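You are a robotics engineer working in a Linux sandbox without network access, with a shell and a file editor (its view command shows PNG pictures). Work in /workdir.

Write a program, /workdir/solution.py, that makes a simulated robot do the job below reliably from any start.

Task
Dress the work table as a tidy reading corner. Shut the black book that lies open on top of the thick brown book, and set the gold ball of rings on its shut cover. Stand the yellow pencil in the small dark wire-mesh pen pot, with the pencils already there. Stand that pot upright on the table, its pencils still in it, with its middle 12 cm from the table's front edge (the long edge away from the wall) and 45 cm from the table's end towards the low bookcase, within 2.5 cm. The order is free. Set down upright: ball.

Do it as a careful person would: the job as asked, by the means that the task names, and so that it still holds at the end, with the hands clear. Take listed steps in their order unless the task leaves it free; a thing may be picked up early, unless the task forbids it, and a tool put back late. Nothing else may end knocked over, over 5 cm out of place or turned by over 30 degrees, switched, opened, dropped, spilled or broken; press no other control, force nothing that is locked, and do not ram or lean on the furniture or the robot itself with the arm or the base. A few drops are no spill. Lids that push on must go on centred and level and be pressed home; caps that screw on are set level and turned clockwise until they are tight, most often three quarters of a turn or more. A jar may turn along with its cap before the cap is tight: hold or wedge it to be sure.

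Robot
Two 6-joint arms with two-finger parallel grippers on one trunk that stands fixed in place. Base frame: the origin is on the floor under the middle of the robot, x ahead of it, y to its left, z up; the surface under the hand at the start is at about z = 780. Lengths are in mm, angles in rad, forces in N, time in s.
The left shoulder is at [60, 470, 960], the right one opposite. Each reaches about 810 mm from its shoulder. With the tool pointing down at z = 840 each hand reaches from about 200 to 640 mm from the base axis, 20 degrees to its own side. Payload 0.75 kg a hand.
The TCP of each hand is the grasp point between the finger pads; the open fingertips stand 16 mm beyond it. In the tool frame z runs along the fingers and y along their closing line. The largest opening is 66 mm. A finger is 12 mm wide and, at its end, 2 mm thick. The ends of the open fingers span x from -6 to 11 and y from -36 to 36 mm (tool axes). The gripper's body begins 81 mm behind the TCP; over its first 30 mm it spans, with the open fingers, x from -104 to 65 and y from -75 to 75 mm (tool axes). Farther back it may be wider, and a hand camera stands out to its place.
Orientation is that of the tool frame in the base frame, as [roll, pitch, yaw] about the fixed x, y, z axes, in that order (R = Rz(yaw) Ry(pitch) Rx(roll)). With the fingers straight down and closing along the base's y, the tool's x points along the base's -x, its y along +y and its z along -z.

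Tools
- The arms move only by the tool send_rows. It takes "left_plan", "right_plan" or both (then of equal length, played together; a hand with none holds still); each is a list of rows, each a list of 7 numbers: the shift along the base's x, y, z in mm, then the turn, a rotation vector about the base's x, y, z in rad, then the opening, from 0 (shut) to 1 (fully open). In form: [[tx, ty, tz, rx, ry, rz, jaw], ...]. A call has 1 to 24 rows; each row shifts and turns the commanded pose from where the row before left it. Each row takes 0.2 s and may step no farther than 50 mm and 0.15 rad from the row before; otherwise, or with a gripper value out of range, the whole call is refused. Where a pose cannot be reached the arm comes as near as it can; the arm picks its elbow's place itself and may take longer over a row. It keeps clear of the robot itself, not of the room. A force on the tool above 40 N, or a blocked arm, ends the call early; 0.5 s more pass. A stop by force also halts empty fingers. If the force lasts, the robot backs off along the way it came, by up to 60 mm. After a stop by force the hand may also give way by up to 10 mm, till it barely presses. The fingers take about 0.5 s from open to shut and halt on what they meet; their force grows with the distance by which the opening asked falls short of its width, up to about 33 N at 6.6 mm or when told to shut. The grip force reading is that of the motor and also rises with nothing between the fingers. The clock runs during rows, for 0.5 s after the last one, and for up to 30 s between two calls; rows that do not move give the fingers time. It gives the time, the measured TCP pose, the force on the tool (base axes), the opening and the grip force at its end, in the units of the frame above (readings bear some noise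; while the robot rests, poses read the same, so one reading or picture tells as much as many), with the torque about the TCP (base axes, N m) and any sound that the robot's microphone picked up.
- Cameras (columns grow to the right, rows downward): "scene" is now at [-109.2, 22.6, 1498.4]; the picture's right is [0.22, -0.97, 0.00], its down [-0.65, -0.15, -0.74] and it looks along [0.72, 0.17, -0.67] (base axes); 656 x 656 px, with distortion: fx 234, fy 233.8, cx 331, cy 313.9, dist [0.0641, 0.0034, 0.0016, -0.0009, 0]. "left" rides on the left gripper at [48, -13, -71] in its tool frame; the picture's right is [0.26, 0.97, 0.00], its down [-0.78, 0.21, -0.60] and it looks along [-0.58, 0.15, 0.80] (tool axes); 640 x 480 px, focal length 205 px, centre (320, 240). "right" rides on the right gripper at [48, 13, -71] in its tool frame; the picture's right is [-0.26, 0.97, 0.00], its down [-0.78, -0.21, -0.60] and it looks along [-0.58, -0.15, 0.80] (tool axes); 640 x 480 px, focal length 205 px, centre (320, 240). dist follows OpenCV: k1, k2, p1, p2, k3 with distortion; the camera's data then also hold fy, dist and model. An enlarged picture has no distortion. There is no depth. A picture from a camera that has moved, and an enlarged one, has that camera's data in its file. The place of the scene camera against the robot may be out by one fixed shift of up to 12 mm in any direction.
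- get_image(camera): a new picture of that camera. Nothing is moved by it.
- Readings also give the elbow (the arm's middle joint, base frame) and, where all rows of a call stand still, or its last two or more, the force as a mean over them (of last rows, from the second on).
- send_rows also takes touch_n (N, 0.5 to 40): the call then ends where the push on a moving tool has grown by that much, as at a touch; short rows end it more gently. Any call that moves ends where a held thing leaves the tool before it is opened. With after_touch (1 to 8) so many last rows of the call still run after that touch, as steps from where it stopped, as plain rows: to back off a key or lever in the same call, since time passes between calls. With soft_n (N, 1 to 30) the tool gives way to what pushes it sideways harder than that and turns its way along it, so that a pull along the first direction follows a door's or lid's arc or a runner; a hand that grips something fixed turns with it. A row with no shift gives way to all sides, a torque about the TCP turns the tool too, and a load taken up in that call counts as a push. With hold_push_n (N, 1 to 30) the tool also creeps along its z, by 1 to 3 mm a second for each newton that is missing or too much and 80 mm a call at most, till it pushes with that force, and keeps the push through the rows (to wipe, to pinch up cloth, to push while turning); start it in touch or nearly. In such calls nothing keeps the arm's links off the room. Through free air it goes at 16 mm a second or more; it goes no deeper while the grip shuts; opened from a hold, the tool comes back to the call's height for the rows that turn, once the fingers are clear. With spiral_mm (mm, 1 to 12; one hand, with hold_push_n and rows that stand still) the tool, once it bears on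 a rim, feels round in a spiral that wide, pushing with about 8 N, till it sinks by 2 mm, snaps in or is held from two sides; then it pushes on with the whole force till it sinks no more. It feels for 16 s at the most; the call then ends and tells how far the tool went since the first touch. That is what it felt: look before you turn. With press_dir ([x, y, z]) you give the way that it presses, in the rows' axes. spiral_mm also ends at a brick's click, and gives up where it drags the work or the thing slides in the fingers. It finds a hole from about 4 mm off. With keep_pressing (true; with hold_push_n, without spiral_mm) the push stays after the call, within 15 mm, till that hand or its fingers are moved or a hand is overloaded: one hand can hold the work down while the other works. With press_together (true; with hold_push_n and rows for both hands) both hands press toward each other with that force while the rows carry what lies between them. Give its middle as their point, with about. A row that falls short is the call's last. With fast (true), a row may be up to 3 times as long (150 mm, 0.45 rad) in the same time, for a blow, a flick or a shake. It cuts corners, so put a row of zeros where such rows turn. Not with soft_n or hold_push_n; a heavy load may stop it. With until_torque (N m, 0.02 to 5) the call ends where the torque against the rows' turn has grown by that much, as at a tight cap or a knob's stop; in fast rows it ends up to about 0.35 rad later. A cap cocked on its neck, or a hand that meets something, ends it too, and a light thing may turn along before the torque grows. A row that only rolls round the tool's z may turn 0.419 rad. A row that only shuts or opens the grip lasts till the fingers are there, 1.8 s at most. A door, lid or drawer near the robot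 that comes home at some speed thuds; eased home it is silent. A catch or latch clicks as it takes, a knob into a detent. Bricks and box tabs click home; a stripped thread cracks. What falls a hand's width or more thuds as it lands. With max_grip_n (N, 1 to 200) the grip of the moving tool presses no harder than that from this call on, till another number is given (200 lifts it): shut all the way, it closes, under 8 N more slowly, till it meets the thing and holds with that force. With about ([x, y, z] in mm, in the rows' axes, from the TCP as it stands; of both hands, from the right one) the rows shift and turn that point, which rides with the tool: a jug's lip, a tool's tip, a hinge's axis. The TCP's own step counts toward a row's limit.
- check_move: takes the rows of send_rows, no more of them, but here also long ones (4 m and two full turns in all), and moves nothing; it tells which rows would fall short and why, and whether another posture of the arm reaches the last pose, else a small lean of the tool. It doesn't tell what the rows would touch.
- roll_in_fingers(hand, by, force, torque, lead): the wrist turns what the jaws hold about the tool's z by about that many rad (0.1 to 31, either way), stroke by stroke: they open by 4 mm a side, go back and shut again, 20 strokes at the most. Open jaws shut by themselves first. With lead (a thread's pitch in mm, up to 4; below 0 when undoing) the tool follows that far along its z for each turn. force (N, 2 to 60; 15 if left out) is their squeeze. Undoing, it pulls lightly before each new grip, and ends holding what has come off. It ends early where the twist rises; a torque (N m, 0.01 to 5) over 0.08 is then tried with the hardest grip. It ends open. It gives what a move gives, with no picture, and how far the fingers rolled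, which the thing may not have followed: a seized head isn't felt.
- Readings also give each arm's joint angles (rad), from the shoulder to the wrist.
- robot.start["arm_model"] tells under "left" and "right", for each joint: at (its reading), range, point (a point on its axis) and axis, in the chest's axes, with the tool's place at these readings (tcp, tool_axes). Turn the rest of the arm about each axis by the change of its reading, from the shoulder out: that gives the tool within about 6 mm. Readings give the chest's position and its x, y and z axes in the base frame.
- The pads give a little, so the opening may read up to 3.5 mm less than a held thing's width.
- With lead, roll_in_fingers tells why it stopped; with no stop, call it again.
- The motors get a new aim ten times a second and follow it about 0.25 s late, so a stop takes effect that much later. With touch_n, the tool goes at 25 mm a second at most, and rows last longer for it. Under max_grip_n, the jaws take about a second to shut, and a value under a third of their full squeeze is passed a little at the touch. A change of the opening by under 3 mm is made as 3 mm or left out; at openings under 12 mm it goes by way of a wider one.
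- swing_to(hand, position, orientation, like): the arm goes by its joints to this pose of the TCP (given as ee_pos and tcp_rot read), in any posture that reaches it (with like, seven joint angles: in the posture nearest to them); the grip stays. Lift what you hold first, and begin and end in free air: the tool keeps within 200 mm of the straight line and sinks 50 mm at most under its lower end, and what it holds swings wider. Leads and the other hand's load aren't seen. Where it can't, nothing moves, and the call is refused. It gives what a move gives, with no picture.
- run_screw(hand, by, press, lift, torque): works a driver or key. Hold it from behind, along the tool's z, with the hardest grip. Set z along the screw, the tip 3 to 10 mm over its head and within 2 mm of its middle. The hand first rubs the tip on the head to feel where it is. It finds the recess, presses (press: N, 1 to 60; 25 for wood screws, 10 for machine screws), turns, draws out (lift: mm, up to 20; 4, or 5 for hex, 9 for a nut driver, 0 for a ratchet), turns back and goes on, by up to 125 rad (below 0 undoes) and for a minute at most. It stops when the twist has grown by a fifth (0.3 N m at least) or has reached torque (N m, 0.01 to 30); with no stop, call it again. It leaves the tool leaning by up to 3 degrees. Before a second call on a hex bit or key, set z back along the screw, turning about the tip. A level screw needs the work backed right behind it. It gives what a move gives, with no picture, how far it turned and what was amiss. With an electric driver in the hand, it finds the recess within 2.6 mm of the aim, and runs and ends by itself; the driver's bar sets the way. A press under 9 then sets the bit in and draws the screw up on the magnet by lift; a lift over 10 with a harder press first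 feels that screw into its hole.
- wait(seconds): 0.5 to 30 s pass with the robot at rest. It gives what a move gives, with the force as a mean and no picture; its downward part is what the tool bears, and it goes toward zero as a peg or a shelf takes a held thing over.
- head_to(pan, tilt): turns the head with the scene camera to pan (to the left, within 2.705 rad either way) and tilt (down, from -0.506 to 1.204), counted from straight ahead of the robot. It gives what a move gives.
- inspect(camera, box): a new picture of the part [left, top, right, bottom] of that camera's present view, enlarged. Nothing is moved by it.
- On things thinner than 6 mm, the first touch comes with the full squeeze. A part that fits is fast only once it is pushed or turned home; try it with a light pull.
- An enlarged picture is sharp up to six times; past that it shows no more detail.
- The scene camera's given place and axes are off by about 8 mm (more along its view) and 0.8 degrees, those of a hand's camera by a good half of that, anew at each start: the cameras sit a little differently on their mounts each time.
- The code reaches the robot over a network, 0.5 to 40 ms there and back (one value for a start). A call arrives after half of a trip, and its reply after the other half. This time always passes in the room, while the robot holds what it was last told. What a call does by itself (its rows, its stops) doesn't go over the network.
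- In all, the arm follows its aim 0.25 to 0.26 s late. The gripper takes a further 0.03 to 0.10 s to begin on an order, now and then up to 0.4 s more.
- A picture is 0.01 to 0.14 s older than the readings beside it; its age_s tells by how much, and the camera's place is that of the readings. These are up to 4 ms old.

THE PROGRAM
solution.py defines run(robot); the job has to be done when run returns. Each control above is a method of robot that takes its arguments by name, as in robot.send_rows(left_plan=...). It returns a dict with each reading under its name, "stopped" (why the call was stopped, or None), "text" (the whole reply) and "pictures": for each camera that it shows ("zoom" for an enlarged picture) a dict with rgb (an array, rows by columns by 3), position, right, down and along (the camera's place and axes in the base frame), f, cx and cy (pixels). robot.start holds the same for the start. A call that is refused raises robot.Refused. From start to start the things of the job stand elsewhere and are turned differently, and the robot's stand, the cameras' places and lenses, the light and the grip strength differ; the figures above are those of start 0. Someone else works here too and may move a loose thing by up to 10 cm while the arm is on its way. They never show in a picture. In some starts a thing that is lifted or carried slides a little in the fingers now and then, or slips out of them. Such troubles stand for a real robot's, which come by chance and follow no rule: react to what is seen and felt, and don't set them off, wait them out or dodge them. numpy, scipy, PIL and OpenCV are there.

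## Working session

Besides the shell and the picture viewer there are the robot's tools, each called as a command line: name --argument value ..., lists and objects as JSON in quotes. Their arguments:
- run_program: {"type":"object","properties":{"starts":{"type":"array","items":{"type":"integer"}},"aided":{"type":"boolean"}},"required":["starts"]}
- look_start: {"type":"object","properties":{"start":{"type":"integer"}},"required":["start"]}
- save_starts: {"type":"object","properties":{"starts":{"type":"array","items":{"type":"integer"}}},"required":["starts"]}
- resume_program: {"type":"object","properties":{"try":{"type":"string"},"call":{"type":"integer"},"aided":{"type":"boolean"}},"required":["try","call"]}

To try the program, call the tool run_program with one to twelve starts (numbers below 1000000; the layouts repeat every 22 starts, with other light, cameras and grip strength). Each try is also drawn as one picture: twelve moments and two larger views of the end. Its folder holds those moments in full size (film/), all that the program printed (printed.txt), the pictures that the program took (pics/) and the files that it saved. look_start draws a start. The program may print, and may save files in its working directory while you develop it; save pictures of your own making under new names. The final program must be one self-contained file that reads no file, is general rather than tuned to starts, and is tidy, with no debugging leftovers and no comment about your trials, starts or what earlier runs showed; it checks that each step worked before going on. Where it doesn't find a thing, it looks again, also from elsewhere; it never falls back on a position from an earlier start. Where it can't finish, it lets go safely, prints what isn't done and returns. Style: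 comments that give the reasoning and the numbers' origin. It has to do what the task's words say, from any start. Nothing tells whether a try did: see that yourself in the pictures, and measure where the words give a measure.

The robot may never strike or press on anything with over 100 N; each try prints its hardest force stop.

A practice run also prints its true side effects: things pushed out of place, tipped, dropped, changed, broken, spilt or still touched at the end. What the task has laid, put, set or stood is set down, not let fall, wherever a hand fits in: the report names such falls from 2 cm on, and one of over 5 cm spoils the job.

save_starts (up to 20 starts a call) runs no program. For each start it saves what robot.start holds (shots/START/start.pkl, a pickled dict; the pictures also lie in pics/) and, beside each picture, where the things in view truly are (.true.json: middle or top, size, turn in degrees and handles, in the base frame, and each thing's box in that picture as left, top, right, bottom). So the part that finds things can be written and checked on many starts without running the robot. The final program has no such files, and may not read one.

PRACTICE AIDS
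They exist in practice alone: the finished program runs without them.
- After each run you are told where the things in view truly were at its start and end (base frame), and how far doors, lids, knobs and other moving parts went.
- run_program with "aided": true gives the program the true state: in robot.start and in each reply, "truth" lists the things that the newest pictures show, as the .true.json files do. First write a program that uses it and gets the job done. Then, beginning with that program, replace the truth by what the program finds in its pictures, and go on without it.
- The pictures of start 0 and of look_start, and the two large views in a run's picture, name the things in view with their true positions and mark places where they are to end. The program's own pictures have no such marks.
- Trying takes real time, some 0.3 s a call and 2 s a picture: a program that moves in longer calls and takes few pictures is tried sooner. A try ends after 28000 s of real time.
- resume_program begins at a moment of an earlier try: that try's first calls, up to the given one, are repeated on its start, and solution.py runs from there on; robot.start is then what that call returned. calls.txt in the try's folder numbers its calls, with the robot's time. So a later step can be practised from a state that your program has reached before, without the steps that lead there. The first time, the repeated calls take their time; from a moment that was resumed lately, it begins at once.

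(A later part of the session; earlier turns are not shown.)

View /workdir/pics/a.png

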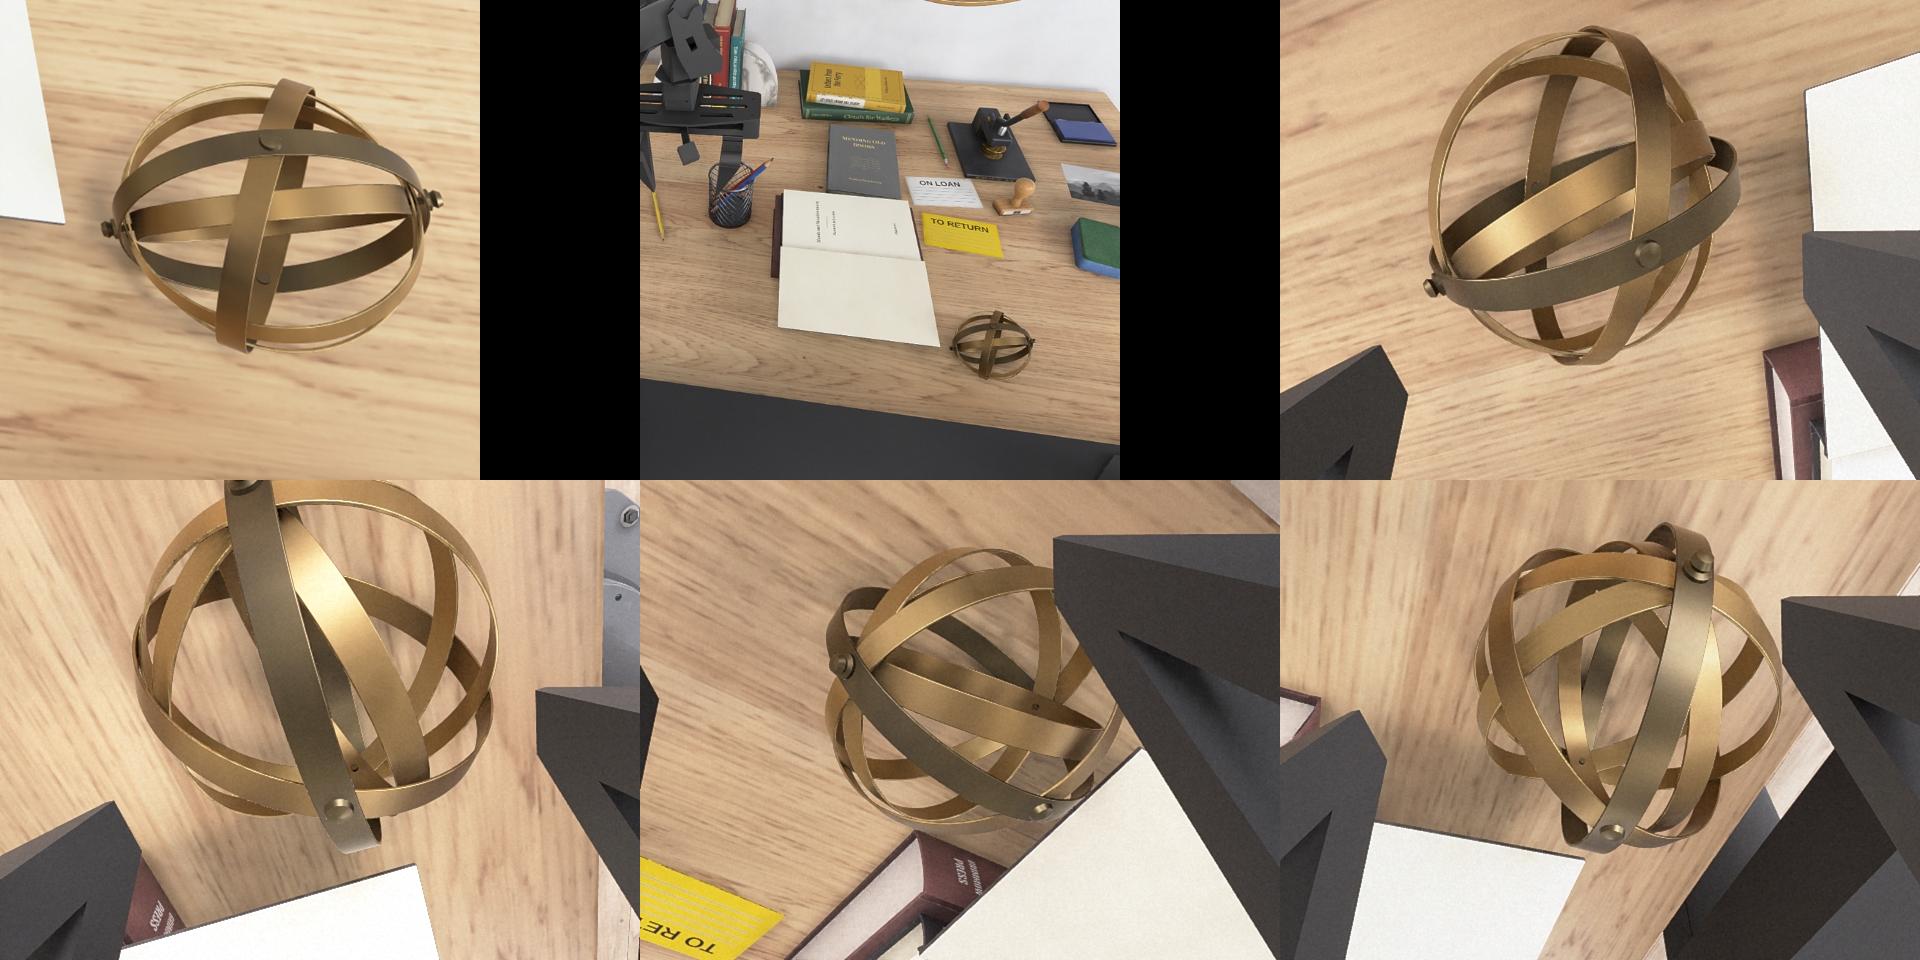

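```bash
mkdir -p /workdir/dev; cd /workdir; cat > dev/base.py <<'E'
import numpy as np, cv2, pickle, time
from scipy.spatial.transform import Rotation as Rot
def rv(v): return Rot.from_rotvec(v).as_matrix()
def logm(R): return Rot.from_matrix(R).as_rotvec()
def pose(r,h): return np.array(r[h+'_ee_pos']), Rot.from_euler('xyz',r[h+'_tcp_rot']).as_matrix()
DOWN=np.diag([-1.,1,-1])
class Kin:
    def __init__(s,st,h):
        m=st['arm_model'][h]; k=[0,1,3,4,5,6]; c=np.array(st['chest position'])
        s.at=np.array(m['at'])[k]; s.rng=np.array(m['range'])[k]; s.pt=np.array(m['point'])[k]+c
        s.ax=np.array(m['axis'])[k]; s.ax/=np.linalg.norm(s.ax,axis=1)[:,None]
        s.P=np.array(m['tcp'])+c; s.R=Rot.from_matrix(np.array(m['tool_axes']).T).as_matrix()
    def fk(s,q):
        R=np.eye(3); t=np.zeros(3); A=[];B=[]
        for i in range(6):
            A.append(R@s.ax[i]); B.append(R@s.pt[i]+t)
            Q=rv(s.ax[i]*(q[i]-s.at[i])); t=t+R@(s.pt[i]-Q@s.pt[i]); R=R@Q
        P=R@s.P+t; A=np.array(A); B=np.array(B)
        return P,R@s.R,np.vstack([np.cross(A,P-B).T,A.T])
    def ik(s,P,R,q):
        q=q.copy(); W=np.array([1,1,1,200,200,200.])
        for i in range(60):
            p,r,J=s.fk(q); e=np.r_[P-p,logm(R@r.T)]*W
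            if np.abs(e).max()<1e-3: break
            J=J*W[:,None]; d=np.linalg.solve(J.T@J+4*np.eye(6),J.T@e); q+=d*min(1,.4/np.abs(d).max())
        return q
def joints(r,h): return np.array(r[h+'_joint angles'])[[0,1,3,4,5,6]]
def proj(p,X):
    d=np.array(X)-p['position']; z=d@p['along']; x=d@p['right']/z; y=d@p['down']/z
    if 'dist' in p:
        k=p['dist']; r2=x*x+y*y; s=1+k[0]*r2+k[1]*r2*r2; x=x*s;y=y*s
    return p['f']*x+p['cx'],p['f']*y+p['cy']
class Log:
    def __init__(s,robot): s._r=robot; s.start=robot.start; s.Refused=robot.Refused; s.L=[('start',{},robot.start)]
    def __getattr__(s,n):
        def f(**k):
            r=getattr(s._r,n)(**k); s.L.append((n,k,r)); return r
        return f
    def save(s): pickle.dump(s.L,open('log.pkl','wb'))
class Hand:
    def __init__(s,robot,h):
        s.r=robot; s.h=h; s.P,s.R=pose(robot.start,h); s.jaw=1.; s.rec=[]
    def go(s,P,R=None,jaw=None,step=30,hold=0,**k):
        R=s.R if R is None else R; s.jaw=s.jaw if jaw is None else jaw
        dv=logm(R@s.R.T); dp=np.array(P)-s.P
        n=int(max(np.linalg.norm(dp)/step,np.linalg.norm(dv)/0.12))+1
        rows=[list(dp/n)+list(dv/n)+[s.jaw]]*n+[[0]*6+[s.jaw]]*hold
        for i in range(0,len(rows),24): r=s.r.send_rows(**{s.h+'_plan':rows[i:i+24]},**k)
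        s.P=np.array(P,float); s.R=R
        s.rec.append((s.P,s.R,{a:b for a,b in r.items() if a.startswith(s.h) or a in('stopped','time')}))
        return r
E
cat dev/base.py - > solution.py <<'E'
def run(robot):
    robot=Log(robot); st=robot.start
    T={t['name']:t for t in st['truth']}
    ball=np.array(T['ring ball ornament']['centre'])
    L,R=Hand(robot,'left'),Hand(robot,'right')
    L.go([280,500,1130],DOWN); R.go([280,-500,1130],DOWN)
    robot.head_to(pan=0,tilt=0.9)
    p=robot.get_image(camera='scene')['pictures']['scene']
    for X in ([450,-400,780],[450,-50,780],[450,300,780]):
        u,v=proj(p,X); w=p['f']*0.3
        robot.inspect(camera='scene',box=[int(u-w),int(v-w),int(u+w),int(v+w)])
    Z=lambda a: rv([0,0,a])
    for P,Rr in [([330,480,1050],DOWN),([330,250,1050],DOWN),([450,200,1000],Z(-.7)@DOWN),([400,200,900],Z(-.7)@rv([0,-.4,0])@DOWN),([350,250,850],Z(.7)@DOWN)]:
        L.go(P,Rr); robot.get_image(camera='left')
    L.go([350,250,1000],DOWN)
    for d in [2]*8+[-2]*14+[2]*10: L.go(L.P+[0,0,d])
    for d in [2]*6+[-2]*10: L.go(L.P+[d,0,0])
    for j in (0,.5,1):
        L.go(L.P,jaw=j,hold=3); robot.get_image(camera='left'); robot.inspect(camera='left',box=[200,130,440,310])
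    L.go([280,500,1130],DOWN)
    R.go([350,-200,1080]); robot.get_image(camera='right')
    for off,yaw in [([-10,0,120],0),([0,-10,115],1.57),([-10,-10,115],0.8),([10,0,115],-1.2),([10,0,115],-2.2)]:
        R.go(ball+off,Z(yaw)@DOWN); p=robot.get_image(camera='right')['pictures']['right']
        u,v=proj(p,ball)
        robot.inspect(camera='right',box=[int(u-90),int(v-90),int(u+90),int(v+90)])
    R.go([450,-200,1000],Z(.6)@rv([0,-.4,0])@DOWN); robot.get_image(camera='right')
    for j in (0,.5,1):
        R.go(R.P,jaw=j,hold=3); robot.inspect(camera='right',box=[200,130,440,310])
    robot.L.append(('rec',{},dict(left=L.rec,right=R.rec)))
    robot.save()
E
```

```text
(no output)
```

run_program --starts '[3,10,19]' --aided true

```text
start 3: the program ran to its end; ended at 87 s after 101 calls; force stops 0; side effects: none; picture: runs/005_start3/film.png
truly, at the start (base frame, mm): pencil middle [565.0, 171.0, 784.0], turned 30.0 degrees; pen pot middle [530.0, 50.0, 829.0], turned -90.0 degrees; cover of marsh and meadowsweet middle [611.0, -151.0, 834.0], turned to 185.0 degrees (shut 0.0, open 185.0); ring ball ornament middle [316.0, -203.0, 828.0], turned -52.0 degrees; book middle [478.0, -146.0, 825.0], turned 88.0 degrees; outer swivel ring middle [316.0, -203.0, 828.0], turned to -0.0 degrees (shut 0.0, open 360.0); middle swivel ring middle [316.0, -203.0, 828.0], turned to -0.0 degrees (shut 0.0, open 360.0); inner swivel ring middle [316.0, -203.0, 828.0], turned to -0.0 degrees (shut 0.0, open 360.0); pages of marsh and meadowsweet middle [480.0, -146.0, 833.0], turned to -0.0 degrees (shut 0.0, open 180.0); cover of the far side of the moor middle [474.0, -150.0, 819.0], turned to -0.0 degrees (shut 0.0, open 185.0); pencil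 middle [520.0, 34.0, 857.0], turned -91.0 degrees; pages of the far side of the moor middle [468.0, -150.0, 809.0], turned to -0.0 degrees (shut 0.0, open 180.0); pencil middle [533.0, 33.0, 856.0], turned -99.0 degrees; book middle [470.0, -150.0, 790.0], turned -90.0 degrees
truly, at the end (base frame, mm): pencil middle [565.0, 171.0, 784.0], turned 30.0 degrees; pen pot middle [530.0, 50.0, 829.0], turned -90.0 degrees; cover of marsh and meadowsweet middle [611.0, -151.0, 834.0], turned to 185.0 degrees (shut 0.0, open 185.0); ring ball ornament middle [316.0, -203.0, 828.0], turned -52.0 degrees; book middle [478.0, -146.0, 825.0], turned 88.0 degrees; pages of marsh and meadowsweet middle [480.0, -146.0, 833.0], turned to -0.0 degrees (shut 0.0, open 180.0); cover of the far side of the moor middle [474.0, -150.0, 819.0], turned to -0.0 degrees (shut 0.0, open 185.0); pages of the far side of the moor middle [468.0, -150.0, 809.0], turned to -0.0 degrees (shut 0.0, open 180.0); outer swivel ring middle [316.0, -203.0, 828.0], turned to -0.0 degrees (shut 0.0, open 360.0); middle swivel ring middle [316.0, -203.0, 828.0], turned to -0.0 degrees (shut 0.0, open 360.0); inner swivel ring middle [316.0, -203.0, 828.0], turned to -0.0 degrees (shut 0.0, open 360.0); book middle [470.0, -150.0, 790.0], turned -90.0 degrees; loan card middle [530.0, -360.0, 781.0], turned -96.0 degrees; pencil middle [520.0, 34.0, 857.0], turned -91.0 degrees; pencil middle [533.0, 33.0, 856.0], turned -99.0 degrees; cover of mending old books middle [685.0, -204.0, 805.0], turned to -0.0 degrees (shut 0.0, open 185.0)
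truly, parts that move: cover of marsh and meadowsweet turns from 0 (shut) to 185 (open) degrees: 185 at the start, 185 to 185 on the way, 185 at the end; outer swivel ring turns from 0 (shut) to 360 (open) degrees: -0 at the start, -0 to -0 on the way, -0 at the end; middle swivel ring turns from 0 (shut) to 360 (open) degrees: -0 at the start, -0 to -0 on the way, -0 at the end; inner swivel ring turns from 0 (shut) to 360 (open) degrees: -0 at the start, -0 to -0 on the way, -0 at the end; pages of marsh and meadowsweet turns from 0 (shut) to 180 (open) degrees: -0 at the start, -0 to -0 on the way, -0 at the end; cover of the far side of the moor turns from 0 (shut) to 185 (open) degrees: -0 at the start, -0 to -0 on the way, -0 at the end; pages of the far side of the moor turns from 0 (shut) to 180 (open) degrees: -0 at the start, -0 to -0 on the way, -0 at the end; cover of mending old books turns from 0 (shut) to 185 (open) degrees: -0 at the start, -0 to -0 on the way, -0 at the end

start 10: the program ran to its end; ended at 88 s after 101 calls; force stops 0; side effects: none; picture: runs/005_start10/film.png
truly, at the start (base frame, mm): pencil middle [528.0, 190.0, 784.0], turned -160.0 degrees; pen pot middle [530.0, 50.0, 829.0], turned -90.0 degrees; cover of marsh and meadowsweet middle [347.0, -152.0, 834.0], turned to 185.0 degrees (shut 0.0, open 185.0); ring ball ornament middle [292.0, -332.0, 828.0], turned -54.0 degrees; book middle [479.0, -151.0, 825.0], turned -90.0 degrees; work table top top [616.0, -100.0, 780.0], turned -90.0 degrees; pages of marsh and meadowsweet middle [477.0, -151.0, 833.0], turned to -0.0 degrees (shut 0.0, open 180.0); inner swivel ring middle [292.0, -332.0, 828.0], turned to -0.0 degrees (shut 0.0,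 open 360.0); outer swivel ring middle [292.0, -332.0, 828.0], turned to -0.0 degrees (shut 0.0, open 360.0); middle swivel ring middle [292.0, -332.0, 828.0], turned to -0.0 degrees (shut 0.0, open 360.0); cover of the far side of the moor middle [474.0, -150.0, 819.0], turned to -0.0 degrees (shut 0.0, open 185.0); pages of the far side of the moor middle [468.0, -150.0, 809.0], turned to -0.0 degrees (shut 0.0, open 180.0); book middle [470.0, -150.0, 790.0], turned -90.0 degrees; pencil middle [520.0, 34.0, 857.0], turned -91.0 degrees; pencil middle [533.0, 33.0, 856.0], turned -99.0 degrees; loan card middle [530.0, -360.0, 781.0], turned -96.0 degrees
truly, at the end (base frame, mm): pencil middle [528.0, 190.0, 784.0], turned -160.0 degrees; pen pot middle [530.0, 50.0, 829.0], turned -90.0 degrees; cover of marsh and meadowsweet middle [347.0, -152.0, 834.0], turned to 185.0 degrees (shut 0.0, open 185.0); ring ball ornament middle [292.0, -332.0, 828.0], turned -54.0 degrees; book middle [479.0, -151.0, 825.0], turned -90.0 degrees; work table top top [616.0, -100.0, 780.0], turned -90.0 degrees; pages of marsh and meadowsweet middle [477.0, -151.0, 833.0], turned to -0.0 degrees (shut 0.0, open 180.0); cover of the far side of the moor middle [474.0, -150.0, 819.0], turned to -0.0 degrees (shut 0.0, open 185.0); pages of the far side of the moor middle [468.0, -150.0, 809.0], turned to -0.0 degrees (shut 0.0, open 180.0); book middle [470.0, -150.0, 790.0], turned -90.0 degrees; inner swivel ring middle [292.0, -332.0, 828.0], turned to -0.0 degrees (shut 0.0, open 360.0); outer swivel ring middle [292.0, -332.0, 828.0], turned to -0.0 degrees (shut 0.0, open 360.0); middle swivel ring middle [292.0, -332.0, 828.0], turned to -0.0 degrees (shut 0.0, open 360.0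); pencil middle [520.0, 34.0, 857.0], turned -91.0 degrees; loan card middle [530.0, -360.0, 781.0], turned -96.0 degrees; pencil middle [533.0, 33.0, 856.0], turned -99.0 degrees
truly, parts that move: cover of marsh and meadowsweet turns from 0 (shut) to 185 (open) degrees: 185 at the start, 185 to 185 on the way, 185 at the end; pages of marsh and meadowsweet turns from 0 (shut) to 180 (open) degrees: -0 at the start, -0 to -0 on the way, -0 at the end; inner swivel ring turns from 0 (shut) to 360 (open) degrees: -0 at the start, -0 to -0 on the way, -0 at the end; outer swivel ring turns from 0 (shut) to 360 (open) degrees: -0 at the start, -0 to -0 on the way, -0 at the end; middle swivel ring turns from 0 (shut) to 360 (open) degrees: -0 at the start, -0 to -0 on the way, -0 at the end; cover of the far side of the moor turns from 0 (shut) to 185 (open) degrees: -0 at the start, -0 to -0 on the way, -0 at the end; pages of the far side of the moor turns from 0 (shut) to 180 (open) degrees: -0 at the start, -0 to -0 on the way, -0 at the end

start 19: the program ran to its end; ended at 89 s after 101 calls; force stops 0; side effects: none; picture: runs/005_start19/film.png
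truly, at the start (base frame, mm): pencil middle [605.0, 223.0, 784.0], turned 22.0 degrees; pen pot middle [580.0, 100.0, 829.0], turned -90.0 degrees; cover of marsh and meadowsweet middle [397.0, -100.0, 834.0], turned to 185.0 degrees (shut 0.0, open 185.0); ring ball ornament middle [355.0, -290.0, 813.0], turned -54.0 degrees; book middle [530.0, -101.0, 825.0], turned -90.0 degrees; work table top top [666.0, -50.0, 780.0], turned -90.0 degrees; inner swivel ring middle [355.0, -290.0, 813.0], turned to -2.6 degrees (shut 0.0, open 360.0); middle swivel ring middle [355.0, -290.0, 813.0], turned to -56.2 degrees (shut 0.0, open 360.0); outer swivel ring middle [355.0, -290.0, 813.0], turned to -24.5 degrees (shut 0.0, open 360.0); pages of marsh and meadowsweet middle [528.0, -101.0, 833.0], turned to -0.0 degrees (shut 0.0, open 180.0); cover of the far side of the moor middle [524.0, -100.0, 819.0], turned to -0.0 degrees (shut 0.0, open 185.0); pencil middle [570.0, 84.0, 857.0], turned -91.0 degrees; pencil middle [583.0, 83.0, 856.0], turned -99.0 degrees
truly, at the end (base frame, mm): pencil middle [605.0, 223.0, 784.0], turned 22.0 degrees; pen pot middle [580.0, 100.0, 829.0], turned -90.0 degrees; cover of marsh and meadowsweet middle [397.0, -100.0, 834.0], turned to 185.0 degrees (shut 0.0, open 185.0); ring ball ornament middle [355.0, -290.0, 813.0], turned -54.0 degrees; book middle [530.0, -101.0, 825.0], turned -90.0 degrees; work table top top [666.0, -50.0, 780.0], turned -90.0 degrees; pages of marsh and meadowsweet middle [528.0, -101.0, 833.0], turned to -0.0 degrees (shut 0.0, open 180.0); cover of the far side of the moor middle [524.0, -100.0, 819.0], turned to -0.0 degrees (shut 0.0, open 185.0); inner swivel ring middle [355.0, -290.0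, 813.0], turned to -2.6 degrees (shut 0.0, open 360.0); middle swivel ring middle [355.0, -290.0, 813.0], turned to -56.2 degrees (shut 0.0, open 360.0); outer swivel ring middle [355.0, -290.0, 813.0], turned to -24.5 degrees (shut 0.0, open 360.0); pages of the far side of the moor middle [518.0, -100.0, 809.0], turned to -0.0 degrees (shut 0.0, open 180.0); book middle [520.0, -100.0, 790.0], turned -90.0 degrees; loan card middle [580.0, -310.0, 781.0], turned -96.0 degrees; loan card middle [685.0, -300.0, 781.0], turned -86.0 degrees; pencil middle [570.0, 84.0, 857.0], turned -91.0 degrees
truly, parts that move: cover of marsh and meadowsweet turns from 0 (shut) to 185 (open) degrees: 185 at the start, 185 to 185 on the way, 185 at the end; inner swivel ring turns from 0 (shut) to 360 (open) degrees: -2.6 at the start, -2.6 to -2.6 on the way, -2.6 at the end; middle swivel ring turns from 0 (shut) to 360 (open) degrees: -56.2 at the start, -56.2 to -56.2 on the way, -56.2 at the end; outer swivel ring turns from 0 (shut) to 360 (open) degrees: -24.5 at the start, -24.5 to -24.5 on the way, -24.5 at the end; pages of marsh and meadowsweet turns from 0 (shut) to 180 (open) degrees: -0 at the start, -0 to -0 on the way, -0 at the end; cover of the far side of the moor turns from 0 (shut) to 185 (open) degrees: -0 at the start, -0 to -0 on the way, -0 at the end; spray bottle trigger turns from 0 (shut) to 20 (open) degrees: -0 at the start, -0 to -0 on the way, -0 at the end; pages of the far side of the moor turns from 0 (shut) to 180 (open) degrees: -0 at the start, -0 to -0 on the way, -0 at the end
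```

```bash
cd /workdir; cat > dev/fr.py <<'E'
import sys; sys.path.insert(0,'/workdir/dev')
from base import *
np.set_printoptions(precision=1,suppress=True,linewidth=200)
for s in (3,10):
    L=pickle.load(open(f'runs/005_start{s}/log.pkl','rb')); st=L[0][2]
    for h in ('left','right'):
        K=Kin(st,h); print(s,h)
        for i,(P,R,r) in enumerate(L[-1][2][h]):
            if s==10 and h=='left' and 7<i<54: continue
            if s==3 and h=='left' and 7<i<54 and i%2: continue
            q=joints(r,h); qc=K.ik(P,R,q); p,rr=pose(r,h); pf,rf,_=K.fk(q)
            print(i,P,'dP',p-P,'dq',(q-qc)*1000,'F',r[h+'_force'],'fk',np.round(np.linalg.norm(pf-p),1))
E
python3 dev/fr.py
```

```text
3 left
0 [ 280.  500. 1130.] dP [-1.  -1.1  2.7] dq [ -5.5   7.4 -15.2  12.2  19.6  -1.6] F [-4.1, -0.6, -7.1] fk 0.5
1 [ 330.  480. 1050.] dP [-0.8  1.2  8.8] dq [-19.   -5.6 -24.   17.1  25.3 -18.2] F [0.2, 0.4, 6.1] fk 0.5
2 [ 330.  250. 1050.] dP [-0.8  3.   3.3] dq [-11.8 -12.5   3.1  11.6   3.3 -11. ] F [-9.0, 7.8, -7.6] fk 0.1
3 [ 450.  200. 1000.] dP [-2.6  0.6  1. ] dq [-5.7 -3.6 -0.  17.1 11.4  4.1] F [-15.0, 9.4, -5.4] fk 0.8
4 [400. 200. 900.] dP [-0.6  3.9 -7.2] dq [-17.   19.   -8.2  38.8  24.6 -40.8] F [11.2, -7.8, -2.9] fk 0.2
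5 [350. 250. 850.] dP [ 0.4 -0.3  7.1] dq [  1.9 -21.8   2.   -4.    4.2  -0.7] F [-2.2, 0.6, 2.9] fk 0.4
6 [ 350.  250. 1000.] dP [ 0.8  0.4 -5.6] dq [-5.1 20.  -7.4  2.6 11.3  2.8] F [0.1, -0.9, -7.2] fk 0.7
7 [ 350.  250. 1002.] dP [ 0.9  0.3 -5.9] dq [-5.1 18.3 -2.2  2.6  4.8 -0.2] F [1.8, -1.7, -6.8] fk 0.6
8 [ 350.  250. 1004.] dP [ 0.1  1.1 -6.2] dq [-5.1 17.5  0.1  2.6  5.3 -0.2] F [1.5, 0.7, -8.5] fk 0.5
10 [ 350.  250. 1008.] dP [ 0.5  0.8 -5.8] dq [-5.1 17.8 -1.2  2.6  5.3 -0.2] F [0.3, -0.6, -7.5] fk 0.5
12 [ 350.  250. 1012.] dP [ 0.8  0.6 -6.2] dq [-5.1 17.9 -1.3  2.6  3.3 -0.2] F [1.2, -0.2, -7.6] fk 0.5
14 [ 350.  250. 1016.] dP [ 0.6  0.7 -6.6] dq [-5.1 18.8 -0.2  2.6  4.2 -0.2] F [1.0, 0.3, -7.9] fk 0.5
16 [ 350.  250. 1012.] dP [ 1.3  0.  -2. ] dq [ -5.1  14.9 -11.3   2.6  13.3  -0.2] F [7.5, -5.6, 1.3] fk 0.6
18 [ 350.  250. 1008.] dP [ 2.2 -0.5 -0.3] dq [ -5.1  12.8 -14.2   2.6  11.3  -0.2] F [10.3, -8.2, 4.0] fk 0.5
20 [ 350.  250. 1004.] dP [1.6 0.  0.2] dq [ -5.1  10.5 -13.9   2.6  13.3  -0.2] F [9.8, -6.1, 2.3] fk 0.4
22 [ 350.  250. 1000.] dP [ 1.5 -0.5  1.6] dq [ -5.1   8.  -14.4   2.6  12.3  -0.2] F [8.1, -5.8, 3.3] fk 0.9
24 [350. 250. 996.] dP [1.2 0.1 1.5] dq [ -5.1   5.4 -10.8   2.6  10.3  -0.2] F [8.0, -5.3, 4.2] fk 0.6
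26 [350. 250. 992.] dP [1.  0.2 1.8] dq [-3.1  0.6 -8.   2.6  9.2 -0.2] F [6.7, -4.5, 3.7] fk 0.5
28 [350. 250. 988.] dP [0.5 0.4 3.2] dq [ -3.1  -2.3 -10.    2.6  11.2  -0.2] F [6.2, -4.7, 4.2] fk 0.6
30 [350. 250. 992.] dP [-0.3  1.1 -0.9] dq [-3.1  0.6  2.   2.6  3.2 -0.2] F [-0.3, -0.2, -3.9] fk 0.3
32 [350. 250. 996.] dP [-0.8  1.6 -2.7] dq [-3.1  3.4  3.2  2.6  3.3 -0.2] F [-3.3, 2.2, -6.9] fk 0.6
34 [ 350.  250. 1000.] dP [-0.2  1.5 -2.8] dq [-3.1  6.   3.6  2.6  2.3 -0.2] F [-2.5, 1.7, -6.2] fk 0.6
36 [ 350.  250. 1004.] dP [-1.   1.6 -4.9] dq [-3.1  8.5  7.1  2.6  1.3 -0.2] F [0.2, -0.2, -6.2] fk 0.3
38 [ 350.  250. 1008.] dP [-0.4  1.1 -4.3] dq [-3.1  8.8  3.8  2.6  2.3 -0.2] F [-2.0, 1.7, -7.4] fk 0.0
40 [ 354.  250. 1008.] dP [-1.4  1.3 -0.4] dq [-1.5 -1.6  2.6  2.6  4.9  0.4] F [-5.5, 3.7, -6.2] fk 0.3
42 [ 358.  250. 1008.] dP [-2.2  1.3  2.8] dq [ -1.  -11.9   3.5   2.6   4.3   1.9] F [-9.8, 6.7, -4.3] fk 0.6
44 [ 362.  250. 1008.] dP [-2.4  0.1  4.9] dq [  2.3 -15.4   2.7   2.6   4.6   5.2] F [-10.4, 7.6, -5.6] fk 0.4
46 [ 358.  250. 1008.] dP [ 1.6 -0.1  4.9] dq [ -4.   -2.9 -12.5   2.6   7.3  -1.1] F [3.3, -1.1, 4.9] fk 0.2
48 [ 354.  250. 1008.] dP [1.8 0.2 0.7] dq [ -5.5   5.4 -11.4   2.6   8.9  -2.6] F [8.3, -4.9, 4.1] fk 0.7
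50 [ 350.  250. 1008.] dP [ 2.6  0.9 -2.3] dq [ -8.1  15.8 -12.2   4.6  11.3  -6.2] F [12.0, -8.6, 3.1] fk 0.3
52 [ 346.  250. 1008.] dP [ 2.9  0.9 -2.1] dq [ -9.8  16.  -12.7   4.6   9.6  -6.9] F [12.6, -8.6, 2.0] fk 0.3
54 [ 342.  250. 1008.] dP [ 2.9  0.8 -2.2] dq [ -9.6  15.2 -12.1   4.6   9.8  -7.7] F [11.9, -8.5, 3.7] fk 0.4
55 [ 342.  250. 1008.] dP [ 2.   0.2 -2.8] dq [-6.6 15.2 -9.1  6.6  8.8 -5.7] F [10.3, -6.8, 1.2] fk 0.4
56 [ 342.  250. 1008.] dP [ 1.7  0.  -2.7] dq [-6.6 15.2 -9.1  6.6  8.8 -5.7] F [8.5, -4.9, -1.6] fk 0.1
57 [ 342.  250. 1008.] dP [ 1.6  0.1 -2.6] dq [-6.6 14.2 -9.1  4.6  8.8 -5.7] F [7.0, -5.0, -0.4] fk 0.5
58 [ 280.  500. 1130.] dP [ 3.4 -1.3 -0.7] dq [ -2.5  23.4 -15.2  12.2  12.6   2.4] F [1.1, -0.3, -7.1] fk 0.3
3 right
0 [ 280. -500. 1130.] dP [-0.7  0.1  3. ] dq [-11.3   5.4 -15.3  12.1  17.6  -8.4] F [-4.2, 1.8, -9.3] fk 0.3
1 [ 350. -200. 1080.] dP [-2.3 -4.3  1.4] dq [ -7.6 -16.   16.1   6.5   0.8  -6.8] F [-9.9, -10.0, -6.7] fk 0.2
2 [ 306. -203.  948.] dP [-1.  -0.6 -1.4] dq [-2.2  8.7 -7.2  6.4 15.5 -3.1] F [9.4, 9.3, 0.4] fk 0.3
3 [ 316. -213.  943.] dP [-2.7 -1.1  1.9] dq [ -7.7   3.8 -11.7  21.6  28.9 -16.1] F [-3.8, -2.0, -1.0] fk 0.5
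4 [ 306. -213.  943.] dP [ 0.1 -1.8 -4.2] dq [-15.4  17.9  -8.   21.   15.8 -23.5] F [11.8, 10.6, -0.4] fk 0.4
5 [ 326. -203.  943.] dP [-3.  -1.5  3.7] dq [  9.  -15.1   7.  -12.8   3.9   7.2] F [-9.2, -10.2, -2.8] fk 0.5
6 [ 326. -203.  943.] dP [-1.2 -2.6  3.8] dq [  8.8  -0.8 -11.4 -23.1  28.5  11.8] F [-6.1, -7.6, -1.2] fk 0.6
7 [ 450. -200. 1000.] dP [-1.8 -2.2 -0.1] dq [ -9.7  -3.6   4.3  26.2   8.  -23.1] F [-11.5, -7.3, -5.5] fk 0.6
8 [ 450. -200. 1000.] dP [-1.4 -2.1  0.3] dq [-11.7  -3.6   2.3  27.2   8.  -26.1] F [-7.1, -4.5, -0.6] fk 0.2
9 [ 450. -200. 1000.] dP [-1.4 -1.9  0.6] dq [-11.7  -3.6   0.3  27.2   8.  -26.1] F [-6.3, -4.4, -0.6] fk 0.8
10 [ 450. -200. 1000.] dP [-1.2 -2.   0.5] dq [-11.7  -1.6   0.3  26.2   8.  -26.1] F [-2.2, -1.9, 0.4] fk 0.7
10 left
0 [ 280.  500. 1130.] dP [0.2 1.1 1.8] dq [-19.3  10.4 -13.2  17.1  15.5 -11.6] F [-1.1, -1.5, -6.8] fk 0.3
1 [ 330.  480. 1050.] dP [-3.   2.7 10.2] dq [-23.9 -14.4 -20.2  19.   29.2 -23.1] F [0.7, 1.7, 6.3] fk 0.4
2 [ 330.  250. 1050.] dP [-2.3  3.   4.4] dq [-11.7 -19.3   6.9  13.5   1.3  -8. ] F [-9.2, 9.0, -7.3] fk 0.6
3 [ 450.  200. 1000.] dP [-3.1  1.9  2.7] dq [-6.6 -8.4  3.6 19.1 12.4 -0.8] F [-16.0, 9.3, -6.1] fk 0.6
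4 [400. 200. 900.] dP [-1.8  4.1 -6.3] dq [-15.9  14.5  -5.1  33.8  26.8 -40.9] F [11.7, -9.1, -4.6] fk 0.7
5 [350. 250. 850.] dP [-1.2  0.   8.1] dq [  7.  -30.5  10.6 -15.   -2.8   5.4] F [-2.7, 0.7, 2.9] fk 1.0
6 [ 350.  250. 1000.] dP [-1.4  0.5 -8.4] dq [-3.  17.2  6.3  6.5  0.3 -0.2] F [0.1, -2.6, -7.7] fk 0.5
7 [ 350.  250. 1002.] dP [-1.3  0.4 -7.7] dq [-3.  18.5  3.5  8.5  4.8 -2.2] F [0.0, -0.1, -8.9] fk 0.2
54 [ 342.  250. 1008.] dP [ 2.2  0.7 -2.6] dq [ -9.5  17.4 -12.4   9.5  11.8 -10.7] F [13.7, -8.7, 3.6] fk 0.5
55 [ 342.  250. 1008.] dP [ 1.7  0.6 -2.2] dq [ -9.5  10.4  -7.4   9.5   6.8 -10.7] F [9.0, -5.5, 0.6] fk 0.7
56 [ 342.  250. 1008.] dP [ 1.9  0.9 -2.1] dq [ -9.5  10.4  -7.4   6.5   6.8 -10.7] F [0.2, -0.2, 0.6] fk 0.6
57 [ 342.  250. 1008.] dP [ 1.5  0.9 -1.9] dq [ -9.5  12.4  -7.4   6.5   8.8 -10.7] F [-5.3, 3.1, -2.7] fk 0.6
58 [ 280.  500. 1130.] dP [ 2.5 -0.2 -0.4] dq [-11.3  23.4 -15.2  14.1  13.5  -6.6] F [2.2, 0.0, -9.0] fk 1.0
10 right
0 [ 280. -500. 1130.] dP [ 1.9  1.1 -0.9] dq [-5.2 16.5 -8.5 14.2 10.6 -4.4] F [0.2, 0.3, -10.0] fk 0.3
1 [ 350. -200. 1080.] dP [-1.4 -3.8  1.8] dq [ -7.7 -10.1   9.1   4.5   4.7  -9. ] F [-11.0, -10.7, -9.0] fk 0.6
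2 [ 282. -332.  948.] dP [0.  0.7 1.9] dq [ -1.1   4.7 -12.    6.6  14.9  -7.2] F [10.3, 8.1, 2.4] fk 0.5
3 [ 292. -342.  943.] dP [-3.  -1.9  3.7] dq [-15.3  -5.6  -6.6  19.8  29.3 -24.9] F [-6.2, -2.5, -0.6] fk 0.4
4 [ 282. -342.  943.] dP [ 0.5 -1.4  0.3] dq [-19.    9.5  -9.4  19.3  17.5 -33.4] F [12.0, 5.0, 1.5] fk 0.4
5 [ 302. -332.  943.] dP [-2.3 -2.   2.6] dq [  5.7 -13.9   4.3 -13.    7.   -1.1] F [-10.0, -6.3, -4.9] fk 0.5
6 [ 302. -332.  943.] dP [-2.5 -1.5  2.4] dq [ 12.5  -1.9  -7.7 -19.5  27.7   8.5] F [-7.3, -5.3, -4.3] fk 0.3
7 [ 450. -200. 1000.] dP [-1.9 -1.6  0. ] dq [ -6.6  -6.    5.6  15.2   2.9 -14.2] F [-12.6, -8.3, -5.6] fk 0.7
8 [ 450. -200. 1000.] dP [-1.6 -1.2 -0.1] dq [ -6.6  -2.    0.6  17.2   7.9 -16.2] F [-6.4, -3.7, -0.6] fk 0.4
9 [ 450. -200. 1000.] dP [-2.1 -1.1 -0.2] dq [ -6.6  -2.    0.6  20.2   9.9 -16.2] F [0.2, 1.0, 0.1] fk 0.4
10 [ 450. -200. 1000.] dP [-2.3 -1.5 -0.1] dq [ -6.6  -2.    0.6  19.2  12.9 -16.2] F [-7.7, -4.5, -5.2] fk 0.2
```

```bash
cd /workdir; cat > dev/loc.py <<'E'
import sys; sys.path.insert(0,'/workdir/dev')
from base import *
np.set_printoptions(precision=1,suppress=True,linewidth=200)
class Cam:
    def __init__(s,p):
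        s.rgb=p['rgb']; s.C=np.array(p['position'],float); s.R=Rot.from_matrix(np.array([p['right'],p['down'],p['along']]).T).as_matrix()
        s.f=p['f']; s.c=np.array([p['cx'],p['cy']])
    def proj(s,X):
        d=(X-s.C)@s.R; return d[...,:2]/d[...,2:]*s.f+s.c
    def rays(s,uv): 
        x=(uv-s.c)/s.f; return np.concatenate([x,np.ones_like(x[...,:1])],-1)@s.R.T
    def hit(s,uv,z):
        d=s.rays(uv); return s.C+d*((z-s.C[2])/d[...,2:])
X0,Y0,NX,NY=150,-850,800,1550
def grid(z=780):
    x,y=np.meshgrid(X0+np.arange(NX),Y0+np.arange(NY),indexing='ij'); return np.stack([x,y,np.full_like(x,z)],-1).astype(float)
G=grid()
def ortho(c):
    uv=c.proj(G).astype(np.float32); ok=((G-c.C)@c.R[:,2]>1)
    h,w=c.rgb.shape[:2]; ok&=(uv[...,0]>1)&(uv[...,0]<w-2)&(uv[...,1]>1)&(uv[...,1]<h-2)
    return cv2.remap(c.rgb,uv[...,0],uv[...,1],cv2.INTER_LINEAR)*ok[...,None].astype(np.uint8),ok
if __name__=='__main__':
    L=pickle.load(open(f'runs/005_start3/log.pkl','rb'))
    z=[Cam(r['pictures']['zoom']) for n,k,r in L if n=='inspect' and k['camera']=='scene']
    M=np.zeros((NX,NY,3),np.uint8)
    for c in z:
        o,ok=ortho(c); M[ok]=o[ok]; print(c.f)
    h=[Cam(r['pictures']['left']) for n,k,r in L if n=='get_image' and k['camera']=='left']
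    o,ok=ortho(h[1])
    cv2.imwrite('pics/a.png',np.vstack([M[::-1,::-1],o[500::-1,::-1]])[...,::-1])
E
python3 dev/loc.py
```

```text
1095.4
1094.3
1094.3
```

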